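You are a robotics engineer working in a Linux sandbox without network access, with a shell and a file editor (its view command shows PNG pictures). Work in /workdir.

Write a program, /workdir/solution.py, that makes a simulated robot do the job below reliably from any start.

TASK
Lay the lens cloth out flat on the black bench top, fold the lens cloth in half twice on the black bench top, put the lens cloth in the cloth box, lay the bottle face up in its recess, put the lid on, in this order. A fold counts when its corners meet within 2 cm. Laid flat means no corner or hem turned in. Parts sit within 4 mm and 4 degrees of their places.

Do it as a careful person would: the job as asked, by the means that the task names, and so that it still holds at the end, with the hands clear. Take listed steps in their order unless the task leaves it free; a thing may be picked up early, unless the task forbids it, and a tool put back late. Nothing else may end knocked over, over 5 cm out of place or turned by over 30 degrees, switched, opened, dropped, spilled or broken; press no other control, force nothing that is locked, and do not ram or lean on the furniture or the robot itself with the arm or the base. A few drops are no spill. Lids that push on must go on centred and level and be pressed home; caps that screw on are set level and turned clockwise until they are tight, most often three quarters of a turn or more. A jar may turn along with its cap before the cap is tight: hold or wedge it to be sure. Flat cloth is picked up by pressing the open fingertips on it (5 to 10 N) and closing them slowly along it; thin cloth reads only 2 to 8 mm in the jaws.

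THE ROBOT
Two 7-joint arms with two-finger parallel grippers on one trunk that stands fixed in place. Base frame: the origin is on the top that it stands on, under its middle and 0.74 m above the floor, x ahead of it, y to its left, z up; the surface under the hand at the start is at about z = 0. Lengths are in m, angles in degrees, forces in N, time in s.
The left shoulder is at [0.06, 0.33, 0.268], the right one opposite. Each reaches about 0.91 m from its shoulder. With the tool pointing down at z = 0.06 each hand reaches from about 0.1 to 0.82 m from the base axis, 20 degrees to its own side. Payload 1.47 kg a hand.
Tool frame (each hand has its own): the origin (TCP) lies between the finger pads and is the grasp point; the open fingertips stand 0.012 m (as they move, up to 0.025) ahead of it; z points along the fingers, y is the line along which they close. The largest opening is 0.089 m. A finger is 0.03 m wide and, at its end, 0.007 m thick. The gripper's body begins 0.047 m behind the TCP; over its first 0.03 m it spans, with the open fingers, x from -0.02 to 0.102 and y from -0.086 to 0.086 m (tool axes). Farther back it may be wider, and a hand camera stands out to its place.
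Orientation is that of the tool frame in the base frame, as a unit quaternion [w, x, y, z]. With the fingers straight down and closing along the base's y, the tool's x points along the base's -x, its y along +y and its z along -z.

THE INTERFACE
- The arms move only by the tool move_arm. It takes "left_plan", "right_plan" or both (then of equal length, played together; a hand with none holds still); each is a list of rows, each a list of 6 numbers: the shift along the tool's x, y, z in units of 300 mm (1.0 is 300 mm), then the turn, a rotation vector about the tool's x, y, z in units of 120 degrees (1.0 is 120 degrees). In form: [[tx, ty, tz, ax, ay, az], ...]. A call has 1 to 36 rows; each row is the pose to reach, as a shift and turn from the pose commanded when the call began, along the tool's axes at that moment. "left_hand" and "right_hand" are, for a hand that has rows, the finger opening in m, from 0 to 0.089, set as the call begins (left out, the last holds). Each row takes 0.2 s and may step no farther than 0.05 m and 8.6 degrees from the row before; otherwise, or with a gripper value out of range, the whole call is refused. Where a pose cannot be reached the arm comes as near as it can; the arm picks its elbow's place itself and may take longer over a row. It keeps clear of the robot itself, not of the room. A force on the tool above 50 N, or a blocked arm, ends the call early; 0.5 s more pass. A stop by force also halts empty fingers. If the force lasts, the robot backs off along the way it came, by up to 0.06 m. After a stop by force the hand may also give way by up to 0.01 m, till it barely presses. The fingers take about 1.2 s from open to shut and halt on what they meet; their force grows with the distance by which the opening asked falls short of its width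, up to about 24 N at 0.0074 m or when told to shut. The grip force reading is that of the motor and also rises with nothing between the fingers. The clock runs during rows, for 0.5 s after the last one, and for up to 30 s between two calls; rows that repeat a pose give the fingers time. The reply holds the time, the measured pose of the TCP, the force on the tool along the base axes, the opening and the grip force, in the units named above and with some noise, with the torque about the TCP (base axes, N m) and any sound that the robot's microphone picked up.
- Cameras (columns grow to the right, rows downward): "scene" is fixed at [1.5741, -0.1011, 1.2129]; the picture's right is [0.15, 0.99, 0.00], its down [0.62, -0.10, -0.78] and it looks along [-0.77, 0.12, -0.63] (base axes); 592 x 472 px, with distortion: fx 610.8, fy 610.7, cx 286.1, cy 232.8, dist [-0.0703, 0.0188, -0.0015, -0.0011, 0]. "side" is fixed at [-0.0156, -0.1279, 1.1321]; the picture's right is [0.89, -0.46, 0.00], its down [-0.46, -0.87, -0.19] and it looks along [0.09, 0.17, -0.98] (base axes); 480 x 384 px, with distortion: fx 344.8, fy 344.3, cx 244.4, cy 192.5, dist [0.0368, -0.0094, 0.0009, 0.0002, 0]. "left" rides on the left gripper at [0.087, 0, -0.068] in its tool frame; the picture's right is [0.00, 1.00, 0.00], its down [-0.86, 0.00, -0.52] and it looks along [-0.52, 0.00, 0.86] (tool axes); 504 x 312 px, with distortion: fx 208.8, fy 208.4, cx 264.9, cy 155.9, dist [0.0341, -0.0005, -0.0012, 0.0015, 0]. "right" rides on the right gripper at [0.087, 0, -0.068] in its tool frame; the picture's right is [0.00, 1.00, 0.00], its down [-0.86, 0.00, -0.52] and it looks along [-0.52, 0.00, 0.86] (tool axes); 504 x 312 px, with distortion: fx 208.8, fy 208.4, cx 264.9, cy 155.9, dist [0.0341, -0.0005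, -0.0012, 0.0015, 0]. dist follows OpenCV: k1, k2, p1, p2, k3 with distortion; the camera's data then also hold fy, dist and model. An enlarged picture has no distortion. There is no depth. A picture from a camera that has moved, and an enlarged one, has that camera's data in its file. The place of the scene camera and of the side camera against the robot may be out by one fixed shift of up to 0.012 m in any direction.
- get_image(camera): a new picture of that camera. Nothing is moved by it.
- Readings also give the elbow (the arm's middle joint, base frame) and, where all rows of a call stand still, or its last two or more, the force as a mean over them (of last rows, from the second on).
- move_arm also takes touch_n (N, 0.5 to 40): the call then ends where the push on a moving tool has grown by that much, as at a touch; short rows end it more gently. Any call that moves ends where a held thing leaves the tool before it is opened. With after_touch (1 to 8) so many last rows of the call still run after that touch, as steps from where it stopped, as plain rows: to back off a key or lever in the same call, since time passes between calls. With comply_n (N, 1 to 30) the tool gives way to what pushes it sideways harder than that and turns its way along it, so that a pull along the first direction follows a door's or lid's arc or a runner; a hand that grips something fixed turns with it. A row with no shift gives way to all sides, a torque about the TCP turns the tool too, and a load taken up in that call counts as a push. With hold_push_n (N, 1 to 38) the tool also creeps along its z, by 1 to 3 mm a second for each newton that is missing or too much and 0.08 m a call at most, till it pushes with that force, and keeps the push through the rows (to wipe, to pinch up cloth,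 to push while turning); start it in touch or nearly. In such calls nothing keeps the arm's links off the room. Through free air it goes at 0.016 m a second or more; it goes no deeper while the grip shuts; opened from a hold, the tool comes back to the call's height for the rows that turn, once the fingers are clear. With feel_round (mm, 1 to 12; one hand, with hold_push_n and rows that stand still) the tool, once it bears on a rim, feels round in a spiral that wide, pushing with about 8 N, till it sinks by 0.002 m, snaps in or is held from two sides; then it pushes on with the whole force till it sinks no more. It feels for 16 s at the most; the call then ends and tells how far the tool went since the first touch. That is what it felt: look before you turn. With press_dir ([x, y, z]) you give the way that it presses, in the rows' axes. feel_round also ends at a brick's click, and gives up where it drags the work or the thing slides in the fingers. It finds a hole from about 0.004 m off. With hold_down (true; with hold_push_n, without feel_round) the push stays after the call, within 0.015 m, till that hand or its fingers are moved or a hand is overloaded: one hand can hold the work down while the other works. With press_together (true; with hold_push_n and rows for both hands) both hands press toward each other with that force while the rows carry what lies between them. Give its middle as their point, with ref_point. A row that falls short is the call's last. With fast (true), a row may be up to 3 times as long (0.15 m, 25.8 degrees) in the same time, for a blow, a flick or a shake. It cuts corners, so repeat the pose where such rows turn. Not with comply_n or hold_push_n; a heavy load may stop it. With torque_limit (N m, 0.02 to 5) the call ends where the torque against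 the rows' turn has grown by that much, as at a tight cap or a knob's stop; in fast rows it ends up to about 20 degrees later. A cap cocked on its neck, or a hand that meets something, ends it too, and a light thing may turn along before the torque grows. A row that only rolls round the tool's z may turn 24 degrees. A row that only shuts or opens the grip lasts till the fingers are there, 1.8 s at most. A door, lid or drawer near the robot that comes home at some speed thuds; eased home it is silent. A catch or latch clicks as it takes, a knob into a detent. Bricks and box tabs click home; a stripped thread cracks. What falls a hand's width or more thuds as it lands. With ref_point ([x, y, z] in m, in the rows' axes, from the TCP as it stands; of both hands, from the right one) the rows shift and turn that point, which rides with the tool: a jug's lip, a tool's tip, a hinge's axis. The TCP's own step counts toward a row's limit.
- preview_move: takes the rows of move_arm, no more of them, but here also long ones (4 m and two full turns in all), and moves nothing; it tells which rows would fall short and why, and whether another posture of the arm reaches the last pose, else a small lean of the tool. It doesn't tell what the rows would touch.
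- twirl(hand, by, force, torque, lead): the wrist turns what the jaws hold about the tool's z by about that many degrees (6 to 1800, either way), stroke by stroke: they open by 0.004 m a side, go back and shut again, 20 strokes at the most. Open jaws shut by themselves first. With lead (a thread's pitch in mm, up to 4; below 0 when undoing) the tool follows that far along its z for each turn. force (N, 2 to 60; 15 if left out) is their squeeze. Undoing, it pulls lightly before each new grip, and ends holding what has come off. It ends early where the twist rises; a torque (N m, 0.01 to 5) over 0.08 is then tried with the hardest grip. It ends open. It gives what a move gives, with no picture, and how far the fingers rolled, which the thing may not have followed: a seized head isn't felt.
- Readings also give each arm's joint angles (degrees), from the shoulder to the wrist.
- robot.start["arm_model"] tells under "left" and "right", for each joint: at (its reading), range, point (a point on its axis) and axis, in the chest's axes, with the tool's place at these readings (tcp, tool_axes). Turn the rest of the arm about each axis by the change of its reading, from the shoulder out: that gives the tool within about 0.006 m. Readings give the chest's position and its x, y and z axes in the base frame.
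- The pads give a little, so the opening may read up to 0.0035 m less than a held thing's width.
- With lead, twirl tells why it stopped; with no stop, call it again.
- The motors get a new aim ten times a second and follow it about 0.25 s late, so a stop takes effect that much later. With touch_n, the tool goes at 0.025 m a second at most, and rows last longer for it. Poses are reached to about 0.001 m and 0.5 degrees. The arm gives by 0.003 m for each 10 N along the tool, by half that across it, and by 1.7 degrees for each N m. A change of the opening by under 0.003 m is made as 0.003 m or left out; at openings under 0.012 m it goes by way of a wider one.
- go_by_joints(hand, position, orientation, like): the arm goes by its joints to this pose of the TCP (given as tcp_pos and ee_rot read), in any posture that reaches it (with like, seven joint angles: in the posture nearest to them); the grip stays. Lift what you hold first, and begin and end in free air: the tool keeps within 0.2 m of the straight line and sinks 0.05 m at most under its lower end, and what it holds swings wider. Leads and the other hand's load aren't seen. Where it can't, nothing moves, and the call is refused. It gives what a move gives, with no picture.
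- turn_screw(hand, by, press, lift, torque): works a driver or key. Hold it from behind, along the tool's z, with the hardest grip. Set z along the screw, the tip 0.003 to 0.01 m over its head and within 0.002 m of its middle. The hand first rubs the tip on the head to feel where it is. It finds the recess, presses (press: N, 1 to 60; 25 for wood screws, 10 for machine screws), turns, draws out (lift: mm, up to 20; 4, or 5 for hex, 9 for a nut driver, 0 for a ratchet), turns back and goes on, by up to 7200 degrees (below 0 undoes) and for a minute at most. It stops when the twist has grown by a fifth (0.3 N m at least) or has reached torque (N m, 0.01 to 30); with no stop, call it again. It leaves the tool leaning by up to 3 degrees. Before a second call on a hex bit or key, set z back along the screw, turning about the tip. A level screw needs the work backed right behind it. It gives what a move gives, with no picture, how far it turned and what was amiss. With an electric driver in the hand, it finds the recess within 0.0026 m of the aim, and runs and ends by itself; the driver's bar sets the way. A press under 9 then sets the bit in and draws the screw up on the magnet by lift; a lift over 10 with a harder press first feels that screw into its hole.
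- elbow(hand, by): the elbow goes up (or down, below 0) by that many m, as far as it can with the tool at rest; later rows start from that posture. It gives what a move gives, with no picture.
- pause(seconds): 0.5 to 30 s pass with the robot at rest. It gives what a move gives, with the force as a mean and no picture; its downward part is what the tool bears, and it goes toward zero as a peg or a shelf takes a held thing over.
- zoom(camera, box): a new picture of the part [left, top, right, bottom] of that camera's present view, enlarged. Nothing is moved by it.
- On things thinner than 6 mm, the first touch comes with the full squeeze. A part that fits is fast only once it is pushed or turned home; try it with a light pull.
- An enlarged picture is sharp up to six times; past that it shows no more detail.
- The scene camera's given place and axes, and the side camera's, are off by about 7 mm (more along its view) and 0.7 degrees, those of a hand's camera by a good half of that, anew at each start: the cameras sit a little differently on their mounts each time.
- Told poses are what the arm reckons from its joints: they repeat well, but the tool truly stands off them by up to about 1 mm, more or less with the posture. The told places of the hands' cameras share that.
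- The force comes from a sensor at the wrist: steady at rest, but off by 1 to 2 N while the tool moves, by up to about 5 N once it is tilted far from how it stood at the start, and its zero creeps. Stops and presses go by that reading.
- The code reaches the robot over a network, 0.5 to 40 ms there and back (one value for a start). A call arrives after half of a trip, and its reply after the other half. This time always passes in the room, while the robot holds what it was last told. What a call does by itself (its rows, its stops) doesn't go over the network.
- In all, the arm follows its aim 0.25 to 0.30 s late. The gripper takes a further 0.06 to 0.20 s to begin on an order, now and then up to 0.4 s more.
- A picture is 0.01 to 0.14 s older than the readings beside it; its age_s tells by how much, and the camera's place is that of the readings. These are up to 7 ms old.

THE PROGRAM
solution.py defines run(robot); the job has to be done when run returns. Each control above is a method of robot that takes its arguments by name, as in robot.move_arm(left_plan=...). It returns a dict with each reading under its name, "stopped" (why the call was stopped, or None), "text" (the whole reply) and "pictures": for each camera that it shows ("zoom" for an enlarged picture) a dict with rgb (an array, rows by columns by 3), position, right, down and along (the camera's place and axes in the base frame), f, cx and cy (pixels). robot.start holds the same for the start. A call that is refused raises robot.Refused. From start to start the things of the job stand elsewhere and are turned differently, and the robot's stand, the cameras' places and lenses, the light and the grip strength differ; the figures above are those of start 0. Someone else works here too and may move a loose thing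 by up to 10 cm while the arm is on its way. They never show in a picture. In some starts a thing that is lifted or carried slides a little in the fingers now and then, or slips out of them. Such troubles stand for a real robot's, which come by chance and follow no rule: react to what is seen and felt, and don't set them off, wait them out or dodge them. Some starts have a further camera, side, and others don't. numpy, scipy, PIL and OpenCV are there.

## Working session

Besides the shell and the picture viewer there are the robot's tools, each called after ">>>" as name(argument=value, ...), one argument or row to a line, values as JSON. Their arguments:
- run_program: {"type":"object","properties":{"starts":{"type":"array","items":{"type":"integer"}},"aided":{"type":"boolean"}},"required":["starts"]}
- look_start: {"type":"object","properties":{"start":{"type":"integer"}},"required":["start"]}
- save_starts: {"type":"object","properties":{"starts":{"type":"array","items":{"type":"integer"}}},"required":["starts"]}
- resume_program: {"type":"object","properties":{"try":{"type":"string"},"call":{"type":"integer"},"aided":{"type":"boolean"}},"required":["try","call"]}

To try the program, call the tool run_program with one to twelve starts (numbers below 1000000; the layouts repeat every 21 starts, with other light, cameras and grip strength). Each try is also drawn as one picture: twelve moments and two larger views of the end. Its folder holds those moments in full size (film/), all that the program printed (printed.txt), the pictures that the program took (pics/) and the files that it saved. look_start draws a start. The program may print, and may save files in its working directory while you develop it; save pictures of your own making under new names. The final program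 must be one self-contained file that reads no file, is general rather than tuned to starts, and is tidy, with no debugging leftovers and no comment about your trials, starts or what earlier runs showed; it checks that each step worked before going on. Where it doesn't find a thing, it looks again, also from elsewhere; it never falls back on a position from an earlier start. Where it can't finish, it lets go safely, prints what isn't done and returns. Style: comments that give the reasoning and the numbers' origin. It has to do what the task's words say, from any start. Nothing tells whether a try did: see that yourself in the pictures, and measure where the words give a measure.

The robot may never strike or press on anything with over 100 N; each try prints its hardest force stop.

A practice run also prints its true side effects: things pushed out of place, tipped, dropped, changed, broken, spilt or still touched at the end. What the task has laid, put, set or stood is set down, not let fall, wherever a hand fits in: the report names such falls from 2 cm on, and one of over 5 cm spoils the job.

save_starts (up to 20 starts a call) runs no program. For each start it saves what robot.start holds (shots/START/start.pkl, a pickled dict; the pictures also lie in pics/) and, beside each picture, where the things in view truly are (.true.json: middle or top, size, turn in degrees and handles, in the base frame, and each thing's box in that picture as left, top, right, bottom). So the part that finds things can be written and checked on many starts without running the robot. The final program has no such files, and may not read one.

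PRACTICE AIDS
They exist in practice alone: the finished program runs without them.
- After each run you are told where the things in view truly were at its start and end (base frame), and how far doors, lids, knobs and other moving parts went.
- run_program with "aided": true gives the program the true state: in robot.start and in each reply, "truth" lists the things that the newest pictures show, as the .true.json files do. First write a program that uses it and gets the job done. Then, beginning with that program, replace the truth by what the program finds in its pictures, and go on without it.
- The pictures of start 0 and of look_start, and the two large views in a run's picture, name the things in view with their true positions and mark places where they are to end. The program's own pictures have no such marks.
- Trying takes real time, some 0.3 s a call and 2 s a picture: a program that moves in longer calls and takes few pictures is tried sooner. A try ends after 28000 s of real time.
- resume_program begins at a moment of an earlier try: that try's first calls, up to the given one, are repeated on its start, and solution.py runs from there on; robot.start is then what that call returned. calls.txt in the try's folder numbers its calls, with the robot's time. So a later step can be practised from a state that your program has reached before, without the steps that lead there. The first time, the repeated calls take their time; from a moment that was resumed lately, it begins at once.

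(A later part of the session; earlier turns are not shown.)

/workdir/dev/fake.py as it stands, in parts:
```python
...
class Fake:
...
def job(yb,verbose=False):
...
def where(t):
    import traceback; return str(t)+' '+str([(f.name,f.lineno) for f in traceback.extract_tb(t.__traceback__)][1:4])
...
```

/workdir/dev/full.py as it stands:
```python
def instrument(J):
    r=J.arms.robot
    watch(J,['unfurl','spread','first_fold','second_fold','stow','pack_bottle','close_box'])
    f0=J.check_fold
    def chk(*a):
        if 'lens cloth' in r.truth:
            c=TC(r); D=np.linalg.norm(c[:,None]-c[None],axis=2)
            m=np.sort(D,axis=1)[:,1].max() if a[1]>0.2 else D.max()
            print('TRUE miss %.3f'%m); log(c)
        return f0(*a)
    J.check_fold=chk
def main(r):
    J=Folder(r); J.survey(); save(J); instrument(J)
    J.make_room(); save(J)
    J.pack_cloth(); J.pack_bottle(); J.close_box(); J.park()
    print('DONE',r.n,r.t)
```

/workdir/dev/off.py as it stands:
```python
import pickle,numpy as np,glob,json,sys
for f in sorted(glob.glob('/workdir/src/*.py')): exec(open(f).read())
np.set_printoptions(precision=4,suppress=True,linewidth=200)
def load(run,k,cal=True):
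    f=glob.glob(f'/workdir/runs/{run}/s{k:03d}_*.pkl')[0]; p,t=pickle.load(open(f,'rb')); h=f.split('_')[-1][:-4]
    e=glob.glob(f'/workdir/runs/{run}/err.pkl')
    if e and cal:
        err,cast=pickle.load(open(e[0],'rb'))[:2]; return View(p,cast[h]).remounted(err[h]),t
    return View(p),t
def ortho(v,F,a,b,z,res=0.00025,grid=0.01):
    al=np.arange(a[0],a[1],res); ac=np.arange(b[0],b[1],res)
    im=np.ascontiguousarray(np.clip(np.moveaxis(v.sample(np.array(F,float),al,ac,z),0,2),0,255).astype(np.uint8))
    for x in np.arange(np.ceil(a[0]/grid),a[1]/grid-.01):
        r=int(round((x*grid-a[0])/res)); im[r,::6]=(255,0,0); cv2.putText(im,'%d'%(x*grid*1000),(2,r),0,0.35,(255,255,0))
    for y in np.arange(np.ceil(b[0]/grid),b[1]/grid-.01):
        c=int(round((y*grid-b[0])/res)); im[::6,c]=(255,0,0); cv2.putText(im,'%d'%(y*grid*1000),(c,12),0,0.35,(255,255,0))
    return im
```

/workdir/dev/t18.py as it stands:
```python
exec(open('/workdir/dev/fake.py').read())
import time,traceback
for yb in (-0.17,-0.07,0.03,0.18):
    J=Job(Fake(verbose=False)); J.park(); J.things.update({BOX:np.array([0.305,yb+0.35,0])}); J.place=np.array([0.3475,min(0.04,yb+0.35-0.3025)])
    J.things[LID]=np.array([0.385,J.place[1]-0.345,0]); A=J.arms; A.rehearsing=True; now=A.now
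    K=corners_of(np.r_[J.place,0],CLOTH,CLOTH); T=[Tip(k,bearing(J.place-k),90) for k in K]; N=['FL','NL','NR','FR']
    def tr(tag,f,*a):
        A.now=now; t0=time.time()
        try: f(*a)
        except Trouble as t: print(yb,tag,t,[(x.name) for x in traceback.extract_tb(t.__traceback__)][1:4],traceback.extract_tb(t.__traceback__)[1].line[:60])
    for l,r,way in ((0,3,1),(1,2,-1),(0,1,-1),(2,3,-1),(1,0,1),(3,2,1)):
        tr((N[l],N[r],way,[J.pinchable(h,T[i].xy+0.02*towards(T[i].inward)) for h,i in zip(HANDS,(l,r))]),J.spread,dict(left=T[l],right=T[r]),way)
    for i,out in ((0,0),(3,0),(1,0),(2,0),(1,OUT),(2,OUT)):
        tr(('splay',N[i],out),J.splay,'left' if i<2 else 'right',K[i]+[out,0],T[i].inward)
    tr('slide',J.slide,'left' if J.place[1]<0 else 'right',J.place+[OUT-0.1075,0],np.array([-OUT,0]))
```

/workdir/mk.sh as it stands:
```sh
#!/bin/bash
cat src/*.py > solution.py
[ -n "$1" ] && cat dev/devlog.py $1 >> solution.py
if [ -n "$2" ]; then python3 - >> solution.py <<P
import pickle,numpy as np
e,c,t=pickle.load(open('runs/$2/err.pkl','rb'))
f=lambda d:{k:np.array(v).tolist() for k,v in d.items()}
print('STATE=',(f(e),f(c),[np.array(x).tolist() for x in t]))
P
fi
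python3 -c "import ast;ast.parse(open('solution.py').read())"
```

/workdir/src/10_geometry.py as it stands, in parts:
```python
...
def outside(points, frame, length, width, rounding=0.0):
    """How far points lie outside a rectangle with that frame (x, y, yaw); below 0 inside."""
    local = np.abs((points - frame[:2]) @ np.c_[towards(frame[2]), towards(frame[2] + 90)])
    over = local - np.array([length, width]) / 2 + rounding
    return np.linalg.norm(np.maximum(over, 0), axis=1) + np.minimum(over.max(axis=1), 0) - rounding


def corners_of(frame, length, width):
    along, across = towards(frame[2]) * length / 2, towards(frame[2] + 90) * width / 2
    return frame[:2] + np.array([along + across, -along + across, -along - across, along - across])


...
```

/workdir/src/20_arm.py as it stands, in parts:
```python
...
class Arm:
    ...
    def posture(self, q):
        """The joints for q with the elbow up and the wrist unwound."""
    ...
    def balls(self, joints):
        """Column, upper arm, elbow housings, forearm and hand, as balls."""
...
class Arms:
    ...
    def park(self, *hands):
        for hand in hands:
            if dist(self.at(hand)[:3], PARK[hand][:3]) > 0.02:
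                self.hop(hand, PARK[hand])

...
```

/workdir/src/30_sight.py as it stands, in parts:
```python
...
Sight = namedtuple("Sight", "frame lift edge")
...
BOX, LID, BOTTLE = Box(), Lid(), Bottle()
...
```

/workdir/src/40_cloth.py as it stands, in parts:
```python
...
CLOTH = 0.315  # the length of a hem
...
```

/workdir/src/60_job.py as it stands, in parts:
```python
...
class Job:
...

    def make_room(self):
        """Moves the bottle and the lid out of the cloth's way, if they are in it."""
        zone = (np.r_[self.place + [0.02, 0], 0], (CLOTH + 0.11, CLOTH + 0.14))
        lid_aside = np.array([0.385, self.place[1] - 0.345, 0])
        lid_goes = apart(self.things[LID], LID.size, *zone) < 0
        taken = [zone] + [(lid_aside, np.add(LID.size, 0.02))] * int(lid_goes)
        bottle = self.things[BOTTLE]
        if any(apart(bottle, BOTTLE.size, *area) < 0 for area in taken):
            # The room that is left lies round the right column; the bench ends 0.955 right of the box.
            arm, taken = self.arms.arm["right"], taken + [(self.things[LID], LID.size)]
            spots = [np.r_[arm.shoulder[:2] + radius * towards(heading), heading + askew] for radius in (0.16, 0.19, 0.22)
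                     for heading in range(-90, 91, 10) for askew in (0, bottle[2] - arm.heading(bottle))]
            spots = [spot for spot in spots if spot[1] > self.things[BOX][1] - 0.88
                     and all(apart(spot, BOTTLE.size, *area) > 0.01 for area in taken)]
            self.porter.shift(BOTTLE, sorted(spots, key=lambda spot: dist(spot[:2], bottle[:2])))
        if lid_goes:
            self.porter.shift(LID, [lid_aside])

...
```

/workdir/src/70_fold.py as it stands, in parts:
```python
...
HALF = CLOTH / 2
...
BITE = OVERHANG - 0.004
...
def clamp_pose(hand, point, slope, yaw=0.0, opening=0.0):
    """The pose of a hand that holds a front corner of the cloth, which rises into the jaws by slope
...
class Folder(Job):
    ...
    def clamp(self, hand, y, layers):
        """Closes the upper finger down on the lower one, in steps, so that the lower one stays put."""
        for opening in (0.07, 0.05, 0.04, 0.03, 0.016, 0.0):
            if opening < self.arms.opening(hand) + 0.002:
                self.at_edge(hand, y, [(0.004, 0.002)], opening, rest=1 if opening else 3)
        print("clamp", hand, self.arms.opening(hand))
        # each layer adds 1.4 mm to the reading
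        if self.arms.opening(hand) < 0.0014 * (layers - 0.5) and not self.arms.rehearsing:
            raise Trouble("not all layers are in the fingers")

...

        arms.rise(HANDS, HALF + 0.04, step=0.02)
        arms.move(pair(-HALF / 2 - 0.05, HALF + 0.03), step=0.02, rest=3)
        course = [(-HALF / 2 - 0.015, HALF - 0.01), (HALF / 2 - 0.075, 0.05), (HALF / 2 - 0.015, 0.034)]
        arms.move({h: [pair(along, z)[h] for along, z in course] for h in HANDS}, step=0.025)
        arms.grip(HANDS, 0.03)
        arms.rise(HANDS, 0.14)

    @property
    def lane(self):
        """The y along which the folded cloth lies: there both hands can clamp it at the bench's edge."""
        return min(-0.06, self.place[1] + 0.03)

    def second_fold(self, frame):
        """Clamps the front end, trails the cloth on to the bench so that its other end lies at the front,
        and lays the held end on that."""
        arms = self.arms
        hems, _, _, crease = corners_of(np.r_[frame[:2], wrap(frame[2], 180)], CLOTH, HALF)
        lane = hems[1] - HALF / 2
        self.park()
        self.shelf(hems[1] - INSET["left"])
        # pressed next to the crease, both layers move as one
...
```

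```bash
cd /workdir; sed -i 's/for opening in (0.07, 0.05, 0.04, 0.03, 0.016, 0.0):/for opening in (0.055, 0.04, 0.03, 0.016, 0.0):/' src/70_fold.py
cat > dev/t11.py <<'E'
exec(open('/workdir/dev/fake.py').read())
class O:
    def __init__(s,v):
        r=corners_of(np.array([0.42,LANE,0]),0.16,0.16); s.points=np.vstack([np.linspace(r[i-1],r[i],100) for i in range(4)])
Outline=O; Job=Folder; Fake.n=0
print=lambda *a:None
import builtins
for yb in (-0.17,-0.07,0.03,0.18):
    J=job(yb); J.place[0]=0.3475; J.eyes.snap=lambda *a:None; LANE=J.lane; J.arms.rehearsing=True
    J.things[LID]=np.array([0.385,J.place[1]-0.345,0])
    J.porter.locate=lambda t,h: Sight(J.things[t],0,0)
    for n,f in (('first_fold',np.r_[J.place,0]),('second_fold',np.array([0.345,LANE,0])),('stow',np.array([0.415,LANE,0]))):
        try: J.park(); getattr(J,n)(f)
        except Trouble as t: builtins.print(yb,n,where(t))
E
python3 dev/t11.py; ./mk.sh dev/full.py
```

```text
0.03 second_fold the right arm has no room that way [('second_fold', 117), ('go', 104), ('move', 266)]
0.18 second_fold the right arm has no room that way [('second_fold', 117), ('go', 104), ('move', 266)]
```

```bash
cd /workdir; cat > dev/t20.py <<'E'
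exec(open('/workdir/dev/fake.py').read())
J=job(0.03); A=J.arms; J.place[0]=0.3475; J.things[LID]=np.array([0.385,J.place[1]-0.345,0])
for x in (0.5,0.47,0.45):
  for (xx,z,sl) in ((x-0.13,0.125,80),(x-0.055,0.05,50),(x-BITE-0.004,0.02,40)):
    h='right'; q=clamp_pose(h,np.r_[xx,-0.06-HALF/2+0.025,z],sl)
    j=A.arm[h].posture(q); b=A.arm[h].balls(j)[-7:]
    g=np.hypot(np.maximum(outside(b[:,:2],J.things[LID],0.284,0.214),0),np.maximum(b[:,2]-0.012,0))-b[:,3]
    print(x,q.round(2),g.round(3),(b[:,2]-b[:,3]).round(3))
E
python3 dev/t20.py; sed -n 117p src/70_fold.py
```

```text
0.5 [  0.37  -0.13   0.15  84.78   6.71 -55.2 ] [0.127 0.131 0.144 0.138 0.187 0.227 0.229] [0.121 0.141 0.154 0.15  0.199 0.239 0.232]
0.5 [  0.46  -0.13   0.07  68.54  26.24 -58.3 ] [0.063 0.028 0.077 0.044 0.085 0.117 0.13 ] [0.041 0.034 0.085 0.056 0.097 0.127 0.127]
0.5 [  0.49  -0.13   0.04  62.71  32.32 -60.25] [ 0.046 -0.002  0.046  0.004  0.047  0.084  0.098] [ 0.007 -0.008  0.053  0.016  0.052  0.076  0.08 ]
0.47 [  0.34  -0.13   0.15  84.78   6.71 -55.2 ] [0.127 0.131 0.144 0.138 0.187 0.227 0.229] [0.121 0.141 0.154 0.15  0.199 0.239 0.232]
0.47 [  0.43  -0.13   0.07  68.54  26.24 -58.3 ] [0.063 0.028 0.077 0.044 0.085 0.115 0.13 ] [0.041 0.034 0.085 0.056 0.097 0.127 0.127]
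0.47 [  0.46  -0.13   0.04  62.71  32.32 -60.25] [ 0.046 -0.004  0.046  0.004  0.04   0.071  0.09 ] [ 0.007 -0.008  0.053  0.016  0.052  0.076  0.08 ]
0.45 [  0.32  -0.13   0.15  84.78   6.71 -55.2 ] [0.127 0.131 0.144 0.138 0.187 0.227 0.229] [0.121 0.141 0.154 0.15  0.199 0.239 0.232]
0.45 [  0.41  -0.13   0.07  68.54  26.24 -58.3 ] [0.063 0.028 0.077 0.044 0.085 0.115 0.13 ] [0.041 0.034 0.085 0.056 0.097 0.127 0.127]
0.45 [  0.44  -0.13   0.04  62.71  32.32 -60.25] [ 0.046 -0.004  0.046  0.004  0.04   0.066  0.089] [ 0.007 -0.008  0.053  0.016  0.052  0.076  0.08 ]
        go((x - 0.13, 0.125, 80), (x - 0.055, 0.05, 50), (x - BITE - 0.004, 0.02, 40), y=y, yaw=yaw, step=0.02)
```

```bash
cd /workdir; python3 - <<'E'
p='src/60_job.py'; s=open(p).read()
s=s.replace('''        zone = (np.r_[self.place + [0.02, 0], 0], (CLOTH + 0.11, CLOTH + 0.14))
        lid_aside = np.array([0.385, self.place[1] - 0.345, 0])
''','''        left, right = self.place[1] + CLOTH / 2 + 0.07, min(self.place[1] - CLOTH / 2 - 0.07, self.lane - 0.17)
        zone = (np.array([self.place[0] + 0.02, (left + right) / 2, 0]), (CLOTH + 0.11, left - right))
        lid_aside = np.array([0.385, right - LID.width / 2 - 0.01, 0])
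''')
s=s.replace('''    def make_room(self):''','''    @property
    def lane(self):
        """The y along which the folded cloth lies: there both hands can clamp it at the bench's edge."""
        return min(-0.06, self.place[1] + 0.03)

    def make_room(self):''')
open(p,'w').write(s)
p='src/70_fold.py'; s=open(p).read()
s=s.replace('''    @property
    def lane(self):
        """The y along which the folded cloth lies: there both hands can clamp it at the bench's edge."""
        return min(-0.06, self.place[1] + 0.03)

''','')
open(p,'w').write(s)
E
sed -i 's/J.things\[LID\]=np.array(\[0.385,J.place\[1\]-0.345,0\])/J.things[LID]=np.array([0.385,min(J.place[1]-0.345,J.lane-0.287),0])/' dev/t11.py dev/t18.py; python3 dev/t11.py; cat dev/t15.py; time python3 dev/t15.py
```

```text
exec(open('/workdir/dev/fake.py').read())
import builtins,time
Fake.n=0
print=lambda *a:builtins.print(*a) if a[0] not in ("high","seated") else None
for s in range(21):
    yb,l,b=layout(s); t0=time.time()
    J=job(yb); P=J.porter; A=J.arms; J.place[0]=0.3475; J.things[LID]=l; J.things[BOTTLE]=b
    def find(hand,thing,guess,lift): A.hop(hand,A.view_pose(hand,guess[:2],thing.close_up+lift,A.arm[hand].heading(guess)+np.array([0,-45,45,-90,90]))); return Sight(guess,lift,None)
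    J.eyes.find=find; P.holds=lambda *a:True
    c0=P.pick_up; L=[]
    def pu(h,t,q,sp):
        if not A.rehearsing: L.append('%s %s %d/%d'%(h[0],t.name,q[4:]@towards(q[3]),round(q[4:]@towards(q[3]+90))))
        else: L.append('.')
        c0(h,t,q,sp)
    P.pick_up=pu
    try:
        J.make_room(); L.append('|')
        P.install(BOTTLE,J.place); del J.things[BOTTLE]; P.install(LID,J.place-[0,0.02])
    except Exception as t: import traceback; builtins.print(s,t,[f.name for f in traceback.extract_tb(t.__traceback__)],[(A.at(h).round(2),A.joints(h).round()) for h in HANDS])
    builtins.print(s,' '.join(L),'%.1fs'%(time.time()-t0))
0 . r lid 0/0 | . r bottle -18/0 . l bottle -6/0 . r lid 0/0 . l lid 0/0 1.7s
1 . r lid 0/0 | . r bottle -12/0 . l bottle -36/0 . r lid 0/0 . l lid -18/0 2.6s
2 | . r bottle 24/0 . l bottle -36/0 . r lid 0/0 . l lid -18/0 2.5s
3 . r lid 0/0 | . r bottle 0/0 . l bottle -6/0 . r lid 0/0 . l lid 0/0 1.5s
4 . r bottle 3/0 . r lid 0/0 | . r bottle 2/0 . l bottle 0/0 . r lid 0/0 . l lid 0/0 2.0s
5 . r bottle 15/0 . r lid 0/0 | . r bottle 15/0 . l bottle -36/0 . r lid 0/0 . l lid -18/0 3.2s
6 . r bottle 3/0 . r lid 0/0 | . r bottle 2/0 . l bottle 0/0 . r lid 0/0 . l lid 0/0 2.0s
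7 | . r bottle 0/0 . l bottle -6/0 . r lid 0/0 . l lid 0/0 1.0s
8 . r lid -6/0 | . r bottle -24/0 . l bottle -36/0 . r lid 0/0 . l lid -18/0 2.1s
9 . r lid 0/0 | . r bottle 0/0 . l bottle -36/0 . r lid 0/0 . l lid -18/0 1.9s
10 | . r bottle -15/0 . l bottle -6/0 . r lid 0/0 . l lid 0/0 1.2s
11 . r bottle 21/0 . r lid 0/0 | . r bottle 15/0 . l bottle -24/0 . r lid 0/0 . l lid -9/0 2.1s
12 . r bottle 14/0 . r lid 0/0 | . r bottle 15/0 . l bottle -6/0 . r lid 0/0 . l lid 0/0 1.7s
13 | . r bottle 9/0 . l bottle -36/0 . r lid 0/0 . l lid -18/0 1.7s
14 . r lid 0/0 | . r bottle 15/0 . l bottle -36/0 . r lid 0/0 . l lid -18/0 2.1s
15 | . r bottle 0/0 . l bottle -6/0 . r lid 0/0 . l lid 0/0 1.0s
16 . r bottle 29/0 . r lid 0/0 | . r bottle 15/0 . l bottle -36/0 . r lid 0/0 . l lid -18/0 2.5s
17 . r lid 0/0 | . r bottle -6/0 . l bottle -6/0 . r lid 0/0 . l lid 0/0 1.5s
18 | . r bottle 0/0 . l bottle -6/0 . r lid 0/0 . l lid 0/0 1.2s
19 | . r bottle -9/0 . l bottle -36/0 . r lid -3/0 . l lid -18/0 2.4s
20 | . r bottle 0/0 . l bottle -6/0 . r lid 0/0 . l lid 0/0 1.3s
real	0m39.864s
user	0m39.781s
sys	0m0.139s
```

```bash
cd /workdir; ./mk.sh dev/full.py
```

```text
(no output)
```

>>> run_program(
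  starts=[21,23,24,25,30,34,39,26],
  aided=true,
)

```text
start 21: the program ran to its end; ended at 575 s after 323 calls; force stops 0; side effects: lens cloth is still touched; picture: runs/052_start21/film.png
truly, at the start (base frame, m): lens cloth middle [0.198, 0.12, 0.018], its own corners [[0.213, 0.042, 0.001], [0.172, 0.126, 0.001], [0.149, 0.259, 0.001], [0.158, 0.145, 0.028]], 19% lying open; black bench top top [0.165, 0.13, 0.0], turned 90.0 degrees; cloth box top [0.343, 0.48, 0.004], turned 90.0 degrees; cleaner bottle middle [0.095, -0.173, 0.014], turned 38.0 degrees; box lid middle [0.348, -0.169, 0.019], turned 165.0 degrees; cloth box middle [0.305, 0.48, 0.025], turned 90.0 degrees
truly, at the end (base frame, m): lens cloth middle [0.36, 0.338, 0.031], its own corners [[0.451, 0.333, 0.001], [0.45, 0.328, 0.001], [0.473, 0.354, 0.001], [0.46, 0.363, 0.028]], 21% lying open; black bench top top [0.165, 0.13, 0.0], turned 90.0 degrees; cloth box top [0.343, 0.482, 0.004], turned 90.0 degrees; cleaner bottle middle [0.095, -0.173, 0.014], turned 38.0 degrees; box lid middle [0.385, -0.347, 0.019], turned 91.0 degrees; cloth box middle [0.305, 0.481, 0.025], turned 90.0 degrees
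[#48 open 0.19] share 0.18 stray 0.068 [228. 295.  81.   8.] | unfurl#49 trail left 0.29 | trail right 0.312 | trail left 0.3 | trail right 0.372 | diagonal 0.3 | [#146 open 0.44] share 0.44 stray 0.139 [ 88. 229.  16.   0.] | spread#147 spread#147 way 1 -73 | spread#147 [#186 open 0.98] share 0.99 stray 0.008 [ 2.  8.  0. 11.] | [#215 open 0.98] share 0.99 stray 0.007 [2. 9. 1. 7.] | first_fold#215 [#236 open 0.52] TRUE miss 0.025 | fold [  0.346  -0.062 179.497] 0.0077 [0.002 0.007 0.004 0.001] [0.162 0.329] | second_fold#236 clamp left 0.0027 | clamp right 0.0032 | end [ 0.483 -0.053  3.767  0.159] | [#269 open 0.25] TRUE miss 0.028 | fold [ 0.402 -0.053 91.345] 0.0045 [0.002 0.    0.    0.001] [0.164 0.165] | stow#269 clamp left 0.0047 | folding the cloth: not all layers are in the fingers | [#292 open 0.25] share 0.22 stray 0.092 [  4. 160. 254. 163.] | [#302 open 0.26] share 0.25 stray 0.143 [235. 160.   5. 169.] | unfurl#303 trail left 0.158 | laying the cloth flat: the arms would meet | folding the cloth: the arms would meet | EXC Trouble('the arms would meet')

start 23: the program ran to its end; ended at 54 s after 43 calls; force stops 0; side effects: none; picture: runs/052_start23/film.png
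truly, at the start (base frame, m): lens cloth middle [0.244, 0.02, 0.02], its own corners [[0.269, -0.047, 0.001], [0.246, 0.034, 0.001], [0.214, 0.162, 0.001], [0.307, 0.046, 0.001]], 20% lying open; black bench top top [0.165, 0.03, 0.0], turned 90.0 degrees; cloth box top [0.343, 0.38, 0.004], turned 90.0 degrees; cleaner bottle middle [0.023, -0.206, 0.014], turned -93.0 degrees; box lid middle [0.331, -0.409, 0.019], turned 87.0 degrees; cloth box middle [0.305, 0.38, 0.025], turned 90.0 degrees
truly, at the end (base frame, m): lens cloth middle [0.244, 0.02, 0.02], its own corners [[0.269, -0.047, 0.001], [0.246, 0.034, 0.001], [0.214, 0.162, 0.001], [0.307, 0.046, 0.001]], 20% lying open; black bench top top [0.165, 0.03, 0.0], turned 90.0 degrees; cloth box top [0.343, 0.38, 0.004], turned 90.0 degrees; cleaner bottle middle [0.023, -0.206, 0.014], turned -93.0 degrees; box lid middle [0.331, -0.409, 0.019], turned 87.0 degrees
right hand: the bottle is not to be seen | left hand: the bottle is not to be seen | EXC Trouble('the bottle was not found')

start 24: the program ran to its end; ended at 1776 s after 990 calls; force stops 0; side effects: none; picture: runs/052_start24/film.png
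truly, at the start (base frame, m): lens cloth middle [0.309, -0.167, 0.02], its own corners [[0.348, -0.232, 0.001], [0.278, -0.173, 0.011], [0.236, -0.047, 0.001], [0.305, -0.158, 0.071]], 19% lying open; black bench top top [0.165, -0.17, 0.0], turned 90.0 degrees; cloth box top [0.343, 0.18, 0.004], turned 90.0 degrees; cleaner bottle middle [0.108, -0.567, 0.014], turned 136.0 degrees; box lid middle [0.371, -0.488, 0.019], turned -172.0 degrees; cloth box middle [0.305, 0.18, 0.025], turned 90.0 degrees; red tape gun middle [0.302, -1.043, 0.029], turned -175.0 degrees
truly, at the end (base frame, m): lens cloth middle [0.477, -0.072, 0.0], its own corners [[0.541, 0.007, -0.014], [0.536, 0.002, -0.018], [0.534, 0.003, -0.029], [0.529, 0.0, -0.026]], 24% lying open; black bench top top [0.165, -0.17, 0.0], turned 90.0 degrees; cloth box top [0.343, 0.18, 0.004], turned 90.0 degrees; cleaner bottle middle [0.108, -0.567, 0.014], turned 136.0 degrees; box lid middle [0.385, -0.465, 0.019], turned -90.0 degrees; yellow test lead middle [0.373, 0.586, 0.003]; yellow lead plug middle [0.253, 0.564, 0.006], turned 90.0 degrees; yellow lead plug middle [0.253, 0.608, 0.006], turned 90.0 degrees; white test lead middle [0.373, 0.696, 0.003]; white lead plug middle [0.253, 0.674, 0.006], turned 90.0 degrees; cloth box middle [0.305, 0.18, 0.025], turned 90.0 degrees; white lead plug middle [0.253, 0.718, 0.006], turned 90.0 degrees
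eft 0.367 | diagonal 0.31 | [#269 open 0.71] share 0.73 stray 0.100 [140.  38.   7.  16.] | unfurl#270 trail right 0.389 | trail left 0.365 | diagonal 0.31 | [#331 open 0.36] share 0.36 stray 0.138 [  9.  11. 198. 232.] | unfurl#332 trail right 0.355 | trail left 0.382 | diagonal 0.31 | [#405 open 0.5] share 0.52 stray 0.138 [ 42. 189.  67.  10.] | spread#406 way -1 30 | spread#406 [#443 open 0.55] share 0.57 stray 0.118 [  2.  16. 157. 120.] | spread#444 way 1 60 | spread#444 [#479 open 0.71] share 0.71 stray 0.074 [ 1. 37. 85. 66.] | spread#480 way -1 -85 | spread#480 [#512 open 0.81] share 0.83 stray 0.054 [ 5. 22. 61. 61.] | [#522 open 0.84] share 0.87 stray 0.041 [39. 53. 11. 18.] | spread#523 way -1 -3 | spread#523 [#557 open 0.87] share 0.90 stray 0.029 [ 6. 32. 31. 37.] | [#567 open 0.88] share 0.90 stray 0.033 [22. 46. 10. 18.] | spread#568 way -1 -92 | spread#568 [#602 open 0.87] share 0.85 stray 0.011 [16.  2. 37. 56.] | [#618 open 0.93] share 0.93 stray 0.008 [11.  4. 15. 30.] | [#628 open 0.99] share 1.01 stray 0.010 [ 3. 14.  4. 10.] | [#638 open 0.99] share 1.01 stray 0.010 [ 3. 14.  3. 10.] | [#654 open 0.99] share 1.00 stray 0.009 [ 3. 13.  3.  7.] | spread#655 way 1 0 | spread#655 [#694 open 1.0] share 1.01 stray 0.010 [ 3.  9.  4. 15.] | [#723 open 1.0] share 1.00 stray 0.013 [ 5. 19.  3.  1.] | [#738 open 0.99] share 0.99 stray 0.014 [ 5. 19.  3.  2.] | spread#739 way -1 -90 | spread#739 folding the cloth: the cloth would not lie flat | [#778 open 0.84] share 0.82 stray 0.009 [ 4. 14. 55. 59.] | [#793 open 0.9] share 0.88 stray 0.010 [ 5. 15. 31. 45.] | [#803 open 0.99] share 1.01 stray 0.010 [14.  2.  5.  5.] | [#813 open 0.99] share 1.01 stray 0.010 [15.  3.  6.  4.] | [#828 open 0.99] share 1.00 stray 0.007 [11.  2.  6.  5.] | spread#829 way -1 -92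 | spread#829 [#867 open 0.82] share 0.81 stray 0.006 [10.  8. 53. 68.] | [#896 open 0.82] share 0.81 stray 0.004 [ 5.  1. 53. 67.] | [#906 open 1.0] share 1.01 stray 0.006 [1. 8. 0. 4.] | [#916 open 1.0] share 1.02 stray 0.006 [1. 9. 0. 3.] | first_fold#916 [#937 open 0.5] TRUE miss 0.018 | fold [ 0.345 -0.091  0.243] 0.0094 [0.003 0.001 0.002 0.003] [0.163 0.33 ] | second_fold#937 clamp left 0.0029 | clamp right 0.0024 | end [ 0.479 -0.075  2.616  0.161] | [#970 open 0.27] TRUE miss 0.018 | fold [ 0.396 -0.074  0.933] 0.0048 [0.002 0.002 0.001 0.   ] [0.165 0.165] | stow#970 clamp left 0.0044 | folding the cloth: not all layers are in the fingers | EXC Trouble('the cloth would not fold')

start 25: the program ran to its end; ended at 107 s after 65 calls; force stops 0; side effects: none; picture: runs/052_start25/film.png
truly, at the start (base frame, m): lens cloth middle [0.32, 0.227, 0.02], its own corners [[0.337, 0.152, 0.001], [0.3, 0.224, 0.001], [0.263, 0.365, 0.001], [0.383, 0.222, 0.029]], 22% lying open; black bench top top [0.165, 0.18, 0.0], turned 90.0 degrees; cloth box top [0.343, 0.53, 0.004], turned 90.0 degrees; cleaner bottle middle [0.11, -0.093, 0.014], turned 126.0 degrees; box lid middle [0.317, -0.198, 0.019], turned -174.0 degrees; cloth box middle [0.305, 0.53, 0.025], turned 90.0 degrees
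truly, at the end (base frame, m): lens cloth middle [0.32, 0.227, 0.02], its own corners [[0.337, 0.152, 0.001], [0.3, 0.224, 0.001], [0.263, 0.365, 0.001], [0.383, 0.222, 0.029]], 22% lying open; black bench top top [0.165, 0.18, 0.0], turned 90.0 degrees; cloth box top [0.343, 0.53, 0.004], turned 90.0 degrees; cleaner bottle middle [0.023, -0.117, 0.014], turned 125.0 degrees; box lid middle [0.317, -0.198, 0.019], turned -174.0 degrees; cloth box middle [0.305, 0.53, 0.025], turned 90.0 degrees
right hand: the bottle is not to be seen | moving the bottle: the bottle is not in the fingers | moving the bottle: the right hand has no free way with the bottle | moving the bottle: the right hand has no free way with the bottle | moving the bottle: the right hand has no free way with the bottle | EXC Trouble('the bottle could not be moved')

start 30: the program ran to its end; ended at 665 s after 374 calls; force stops 0; side effects: lens cloth is still touched; picture: runs/052_start30/film.png
truly, at the start (base frame, m): lens cloth middle [0.243, -0.029, 0.022], its own corners [[0.291, -0.098, 0.001], [0.223, -0.034, 0.001], [0.171, 0.092, 0.001], [0.174, -0.012, 0.001]], 18% lying open; black bench top top [0.165, -0.07, 0.0], turned 90.0 degrees; cloth box top [0.343, 0.28, 0.004], turned 90.0 degrees; cleaner bottle middle [0.175, -0.522, 0.014], turned -88.0 degrees; box lid middle [0.367, -0.333, 0.019], turned 13.0 degrees; red tape gun middle [0.302, -0.943, 0.029], turned -175.0 degrees; cloth box middle [0.305, 0.28, 0.025], turned 90.0 degrees
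truly, at the end (base frame, m): lens cloth middle [0.36, 0.274, 0.036], its own corners [[0.44, 0.247, 0.02], [0.44, 0.244, 0.025], [0.468, 0.249, 0.064], [0.428, 0.245, 0.007]], 20% lying open; black bench top top [0.165, -0.07, 0.0], turned 90.0 degrees; cloth box top [0.343, 0.28, 0.004], turned 90.0 degrees; cleaner bottle middle [0.175, -0.522, 0.014], turned -88.0 degrees; box lid middle [0.386, -0.368, 0.019], turned 90.0 degrees; cloth box middle [0.305, 0.28, 0.025], turned 90.0 degrees; yellow lead plug middle [0.253, 0.664, 0.006], turned 90.0 degrees; yellow test lead middle [0.373, 0.686, 0.003]; yellow lead plug middle [0.253, 0.708, 0.006], turned 90.0 degrees
[#46 open 0.18] share 0.18 stray 0.089 [ 96.  10. 233. 309.] | unfurl#47 trail left 0.265 | trail right 0.344 | trail left 0.372 | trail right 0.404 | diagonal 0.32 | [#144 open 0.47] share 0.47 stray 0.150 [  7.   3. 207. 154.] | spread#145 way 1 -64 | spread#145 [#185 open 0.95] share 0.97 stray 0.028 [10.  0. 35.  1.] | [#195 open 0.92] share 0.94 stray 0.035 [11.  3. 43.  3.] | spread#196 way -1 -89 | spread#196 [#232 open 0.81] share 0.79 stray 0.006 [ 9.  3. 67. 60.] | [#248 open 0.87] share 0.85 stray 0.003 [ 2.  1. 57. 39.] | [#258 open 1.0] share 1.01 stray 0.004 [0. 5. 1. 4.] | [#268 open 1.0] share 1.02 stray 0.004 [0. 4. 1. 3.] | first_fold#268 [#287 open 0.5] TRUE miss 0.012 | fold [  0.346  -0.061 179.958] 0.0077 [0.002 0.002 0.002 0.002] [0.163 0.331] | second_fold#287 clamp left 0.0027 | clamp right 0.0027 | end [ 0.482 -0.056  1.079  0.16 ] | [#320 open 0.26] TRUE miss 0.007 | fold [ 0.401 -0.057 92.025] 0.0052 [0.002 0.001 0.002 0.001] [0.163 0.167] | stow#320 clamp left 0.0043 | folding the cloth: not all layers are in the fingers | [#343 open 0.25] share 0.22 stray 0.095 [  4.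 158. 254. 165.] | [#353 open 0.26] share 0.26 stray 0.151 [230. 161.   6. 159.] | unfurl#354 trail left 0.127 | laying the cloth flat: the right hand has no room at [0.32 0.2 ] | folding the cloth: the arms would meet | EXC Trouble('the arms would meet')

start 34: the program ran to its end; ended at 510 s after 291 calls; force stops 0; side effects: lens cloth is still touched; picture: runs/052_start34/film.png
truly, at the start (base frame, m): lens cloth middle [0.237, -0.118, 0.02], its own corners [[0.249, -0.2, 0.001], [0.221, -0.121, 0.001], [0.251, 0.019, 0.001], [0.206, -0.124, 0.045]], 17% lying open; black bench top top [0.165, -0.07, 0.0], turned 90.0 degrees; cloth box top [0.343, 0.28, 0.004], turned 90.0 degrees; cleaner bottle middle [0.163, -0.485, 0.014], turned -74.0 degrees; box lid middle [0.381, -0.435, 0.019], turned 10.0 degrees; red tape gun middle [0.302, -0.943, 0.029], turned -175.0 degrees; shipping label middle [0.09, -1.096, 0.075], turned 90.0 degrees; cloth box middle [0.305, 0.28, 0.025], turned 90.0 degrees; label feeder middle [0.064, -1.096, 0.038], turned 90.0 degrees
truly, at the end (base frame, m): lens cloth middle [0.361, 0.275, 0.029], its own corners [[0.437, 0.273, 0.069], [0.452, 0.289, 0.06], [0.441, 0.248, 0.005], [0.441, 0.245, 0.03]], 22% lying open; black bench top top [0.165, -0.07, 0.0], turned 90.0 degrees; cloth box top [0.343, 0.28, 0.004], turned 90.0 degrees; cleaner bottle middle [0.163, -0.485, 0.014], turned -74.0 degrees; box lid middle [0.381, -0.435, 0.019], turned 10.0 degrees; cloth box middle [0.305, 0.28, 0.025], turned 90.0 degrees; yellow lead plug middle [0.253, 0.664, 0.006], turned 90.0 degrees; yellow test lead middle [0.373, 0.686, 0.003]; yellow lead plug middle [0.253, 0.708, 0.006], turned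 90.0 degrees
[#36 open 0.17] share 0.16 stray 0.072 [303. 239.   6.  89.] | unfurl#37 trail left 0.331 | trail right 0.401 | diagonal 0.33 | [#97 open 0.44] share 0.43 stray 0.133 [250.  11.   6.  59.] | spread#98 way 1 -68 | spread#98 [#136 open 0.97] share 1.00 stray 0.014 [ 0.  9.  1. 21.] | [#165 open 0.98] share 0.99 stray 0.004 [ 4.  6. 18.  1.] | [#174 open 1.0] share 1.00 stray 0.006 [8. 3. 6. 4.] | [#183 open 0.99] share 1.00 stray 0.007 [9. 1. 5. 5.] | first_fold#183 [#204 open 0.5] TRUE miss 0.005 | fold [ 0.346 -0.058  0.636] 0.0073 [0.006 0.002 0.002 0.008] [0.162 0.328] | second_fold#204 clamp left 0.0031 | clamp right 0.0023 | end [ 0.491 -0.047  5.587  0.16 ] | [#237 open 0.26] TRUE miss 0.015 | fold [ 0.408 -0.05  92.939] 0.0038 [0.001 0.001 0.001 0.001] [0.163 0.164] | stow#237 clamp left 0.0047 | folding the cloth: not all layers are in the fingers | [#260 open 0.24] share 0.21 stray 0.086 [  3. 160. 254. 176.] | [#270 open 0.27] share 0.26 stray 0.151 [161. 232. 160.   6.] | unfurl#271 trail left 0.13 | laying the cloth flat: the right hand has no room at [0.31 0.21] | folding the cloth: the arms would meet | EXC Trouble('the arms would meet')

start 39: the program ran to its end; ended at 59 s after 43 calls; force stops 0; side effects: none; picture: runs/052_start39/film.png
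truly, at the start (base frame, m): lens cloth middle [0.24, -0.124, 0.023], its own corners [[0.287, -0.181, 0.001], [0.214, -0.128, 0.003], [0.146, -0.018, 0.001], [0.293, -0.092, 0.005]], 21% lying open; black bench top top [0.165, -0.17, 0.0], turned 90.0 degrees; cloth box top [0.343, 0.18, 0.004], turned 90.0 degrees; cleaner bottle middle [0.119, -0.55, 0.014], turned -118.0 degrees; box lid middle [0.33, -0.578, 0.019], turned 156.0 degrees; cloth box middle [0.305, 0.18, 0.025], turned 90.0 degrees
truly, at the end (base frame, m): lens cloth middle [0.24, -0.124, 0.023], its own corners [[0.287, -0.181, 0.001], [0.214, -0.128, 0.003], [0.146, -0.018, 0.001], [0.293, -0.092, 0.005]], 21% lying open; black bench top top [0.165, -0.17, 0.0], turned 90.0 degrees; cloth box top [0.343, 0.18, 0.004], turned 90.0 degrees; cleaner bottle middle [0.119, -0.55, 0.014], turned -118.0 degrees; box lid middle [0.33, -0.578, 0.019], turned 156.0 degrees; cloth box middle [0.305, 0.18, 0.025], turned 90.0 degrees
right hand: the bottle is not to be seen | left hand: the bottle is not to be seen | EXC Trouble('the bottle was not found')

start 26: the program ran to its end; ended at 702 s after 384 calls; force stops 0; side effects: lens cloth is still touched; picture: runs/052_start26/film.png
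truly, at the start (base frame, m): lens cloth middle [0.212, 0.088, 0.022], its own corners [[0.271, 0.034, 0.001], [0.191, 0.08, 0.001], [0.086, 0.146, 0.001], [0.159, 0.085, 0.005]], 20% lying open; black bench top top [0.165, 0.03, 0.0], turned 90.0 degrees; cloth box top [0.343, 0.38, 0.004], turned 90.0 degrees; cleaner bottle middle [0.127, -0.17, 0.014], turned -157.0 degrees; box lid middle [0.345, -0.381, 0.019], turned -168.0 degrees; cloth box middle [0.305, 0.38, 0.025], turned 90.0 degrees
truly, at the end (base frame, m): lens cloth middle [0.372, 0.306, 0.058], its own corners [[0.477, 0.34, 0.035], [0.432, 0.263, 0.043], [0.474, 0.303, 0.035], [0.474, 0.307, 0.036]], 24% lying open; black bench top top [0.165, 0.03, 0.0], turned 90.0 degrees; cloth box top [0.343, 0.38, 0.004], turned 90.0 degrees; cleaner bottle middle [0.088, -0.171, 0.014], turned -100.0 degrees; box lid middle [0.385, -0.347, 0.019], turned -90.0 degrees; cloth box middle [0.305, 0.38, 0.025], turned 90.0 degrees; yellow test lead middle [0.373, 0.786, 0.003]
[#60 open 0.2] share 0.19 stray 0.071 [210.  10. 118. 310.] | unfurl#61 trail left 0.201 | trail right 0.29 | trail left 0.275 | trail right 0.31 | diagonal 0.27 | [#157 open 0.48] share 0.47 stray 0.152 [113. 210.  11.   6.] | spread#158 spread#158 way 1 -75 | spread#158 [#197 open 0.71] share 0.71 stray 0.107 [  9.   4. 108.  54.] | [#205 open 0.71] share 0.71 stray 0.108 [ 10.   7. 107.  54.] | spread#206 way -1 8 | spread#206 [#243 open 0.81] share 0.79 stray 0.005 [ 8.  3. 67. 66.] | [#259 open 0.83] share 0.81 stray 0.003 [ 2.  3. 58. 58.] | [#267 open 1.0] share 1.02 stray 0.003 [4. 1. 2. 4.] | [#276 open 1.0] share 1.02 stray 0.004 [2. 2. 3. 2.] | first_fold#276 [#297 open 0.51] TRUE miss 0.016 | fold [  0.344  -0.059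 179.532] 0.0086 [0.002 0.002 0.002 0.003] [0.162 0.33 ] | second_fold#297 clamp left 0.0025 | clamp right 0.0039 | end [ 0.479 -0.063 -0.307  0.159] | [#330 open 0.27] TRUE miss 0.019 | fold [ 0.399 -0.061 88.711] 0.0053 [0.001 0.001 0.001 0.002] [0.165 0.166] | stow#330 clamp left 0.0045 | folding the cloth: not all layers are in the fingers | [#353 open 0.25] share 0.22 stray 0.090 [  7. 157. 236. 176.] | [#363 open 0.26] share 0.26 stray 0.151 [160.   5. 159. 230.] | unfurl#364 trail left 0.144 | laying the cloth flat: the arms would meet | folding the cloth: the arms would meet | EXC Trouble('the arms would meet')
```

```bash
cd /workdir; cat dev/mont.py; ls runs/052_start23/*.png | tr '\n' ' '; echo; ls runs/052_start39/*.png | tr '\n' ' '; echo; ls runs/052_start25/*.png | tr '\n' ' '
```

```text
import sys,cv2,numpy as np,os
def mont(files,out,cols=3,W=600):
    ims=[]
    for f in files:
        im=cv2.imread(f); im=cv2.resize(im,(W,int(im.shape[0]*W/im.shape[1])),interpolation=cv2.INTER_CUBIC if W>im.shape[1] else cv2.INTER_AREA)
        cv2.putText(im,os.path.basename(f)[:-4],(4,14),0,0.5,(0,0,255),1)
        ims.append(im)
    rows=[]
    for k in range(0,len(ims),cols):
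        r=ims[k:k+cols]; H=max(i.shape[0] for i in r)
        r=[np.pad(i,((0,H-i.shape[0]),(0,0),(0,0))) for i in r]
        while len(r)<cols: r.append(r[0]*0)
        rows.append(np.hstack(r))
    cv2.imwrite(out,np.vstack(rows))
if __name__=='__main__':
    mont(sys.argv[4:],sys.argv[1],int(sys.argv[2]),int(sys.argv[3]))
runs/052_start23/film.png runs/052_start23/s006_left.png runs/052_start23/s008_left.png runs/052_start23/s010_left.png runs/052_start23/s012_left.png runs/052_start23/s014_left.png runs/052_start23/s017_right.png runs/052_start23/s019_right.png runs/052_start23/s021_right.png runs/052_start23/s023_right.png runs/052_start23/s025_right.png runs/052_start23/s027_right.png runs/052_start23/s029_right.png runs/052_start23/s031_right.png runs/052_start23/s033_right.png runs/052_start23/s036_left.png runs/052_start23/s038_left.png runs/052_start23/s040_left.png runs/052_start23/s043_left.png 
runs/052_start39/film.png runs/052_start39/s006_left.png runs/052_start39/s008_left.png runs/052_start39/s010_left.png runs/052_start39/s012_left.png runs/052_start39/s014_left.png runs/052_start39/s017_right.png runs/052_start39/s019_right.png runs/052_start39/s021_right.png runs/052_start39/s023_right.png runs/052_start39/s025_right.png runs/052_start39/s027_right.png runs/052_start39/s029_right.png runs/052_start39/s031_right.png runs/052_start39/s033_right.png runs/052_start39/s036_left.png runs/052_start39/s038_left.png runs/052_start39/s040_left.png runs/052_start39/s043_left.png 
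runs/052_start25/film.png runs/052_start25/s006_left.png runs/052_start25/s008_left.png runs/052_start25/s010_left.png runs/052_start25/s012_left.png runs/052_start25/s014_left.png runs/052_start25/s017_right.png runs/052_start25/s019_right.png runs/052_start25/s021_right.png runs/052_start25/s023_right.png runs/052_start25/s025_right.png runs/052_start25/s027_right.png runs/052_start25/s029_right.png runs/052_start25/s031_right.png runs/052_start25/s033_right.png runs/052_start25/s036_left.png runs/052_start25/s038_left.png runs/052_start25/s040_left.png runs/052_start25/s043_left.png runs/052_start25/s045_left.png runs/052_start25/s048_right.png runs/052_start25/s058_right.png runs/052_start25/s061_right.png runs/052_start25/s063_right.png runs/052_start25/s065_right.png 
```

```bash
cd /workdir; python3 dev/mont.py /tmp/a.png 4 380 runs/052_start23/s02[79]_right.png runs/052_start23/s03[13]_right.png runs/052_start39/s02[79]_right.png runs/052_start39/s03[13]_right.png runs/052_start25/s02[79]_right.png runs/052_start25/s03[13]_right.png
```

```text
(no output)
```

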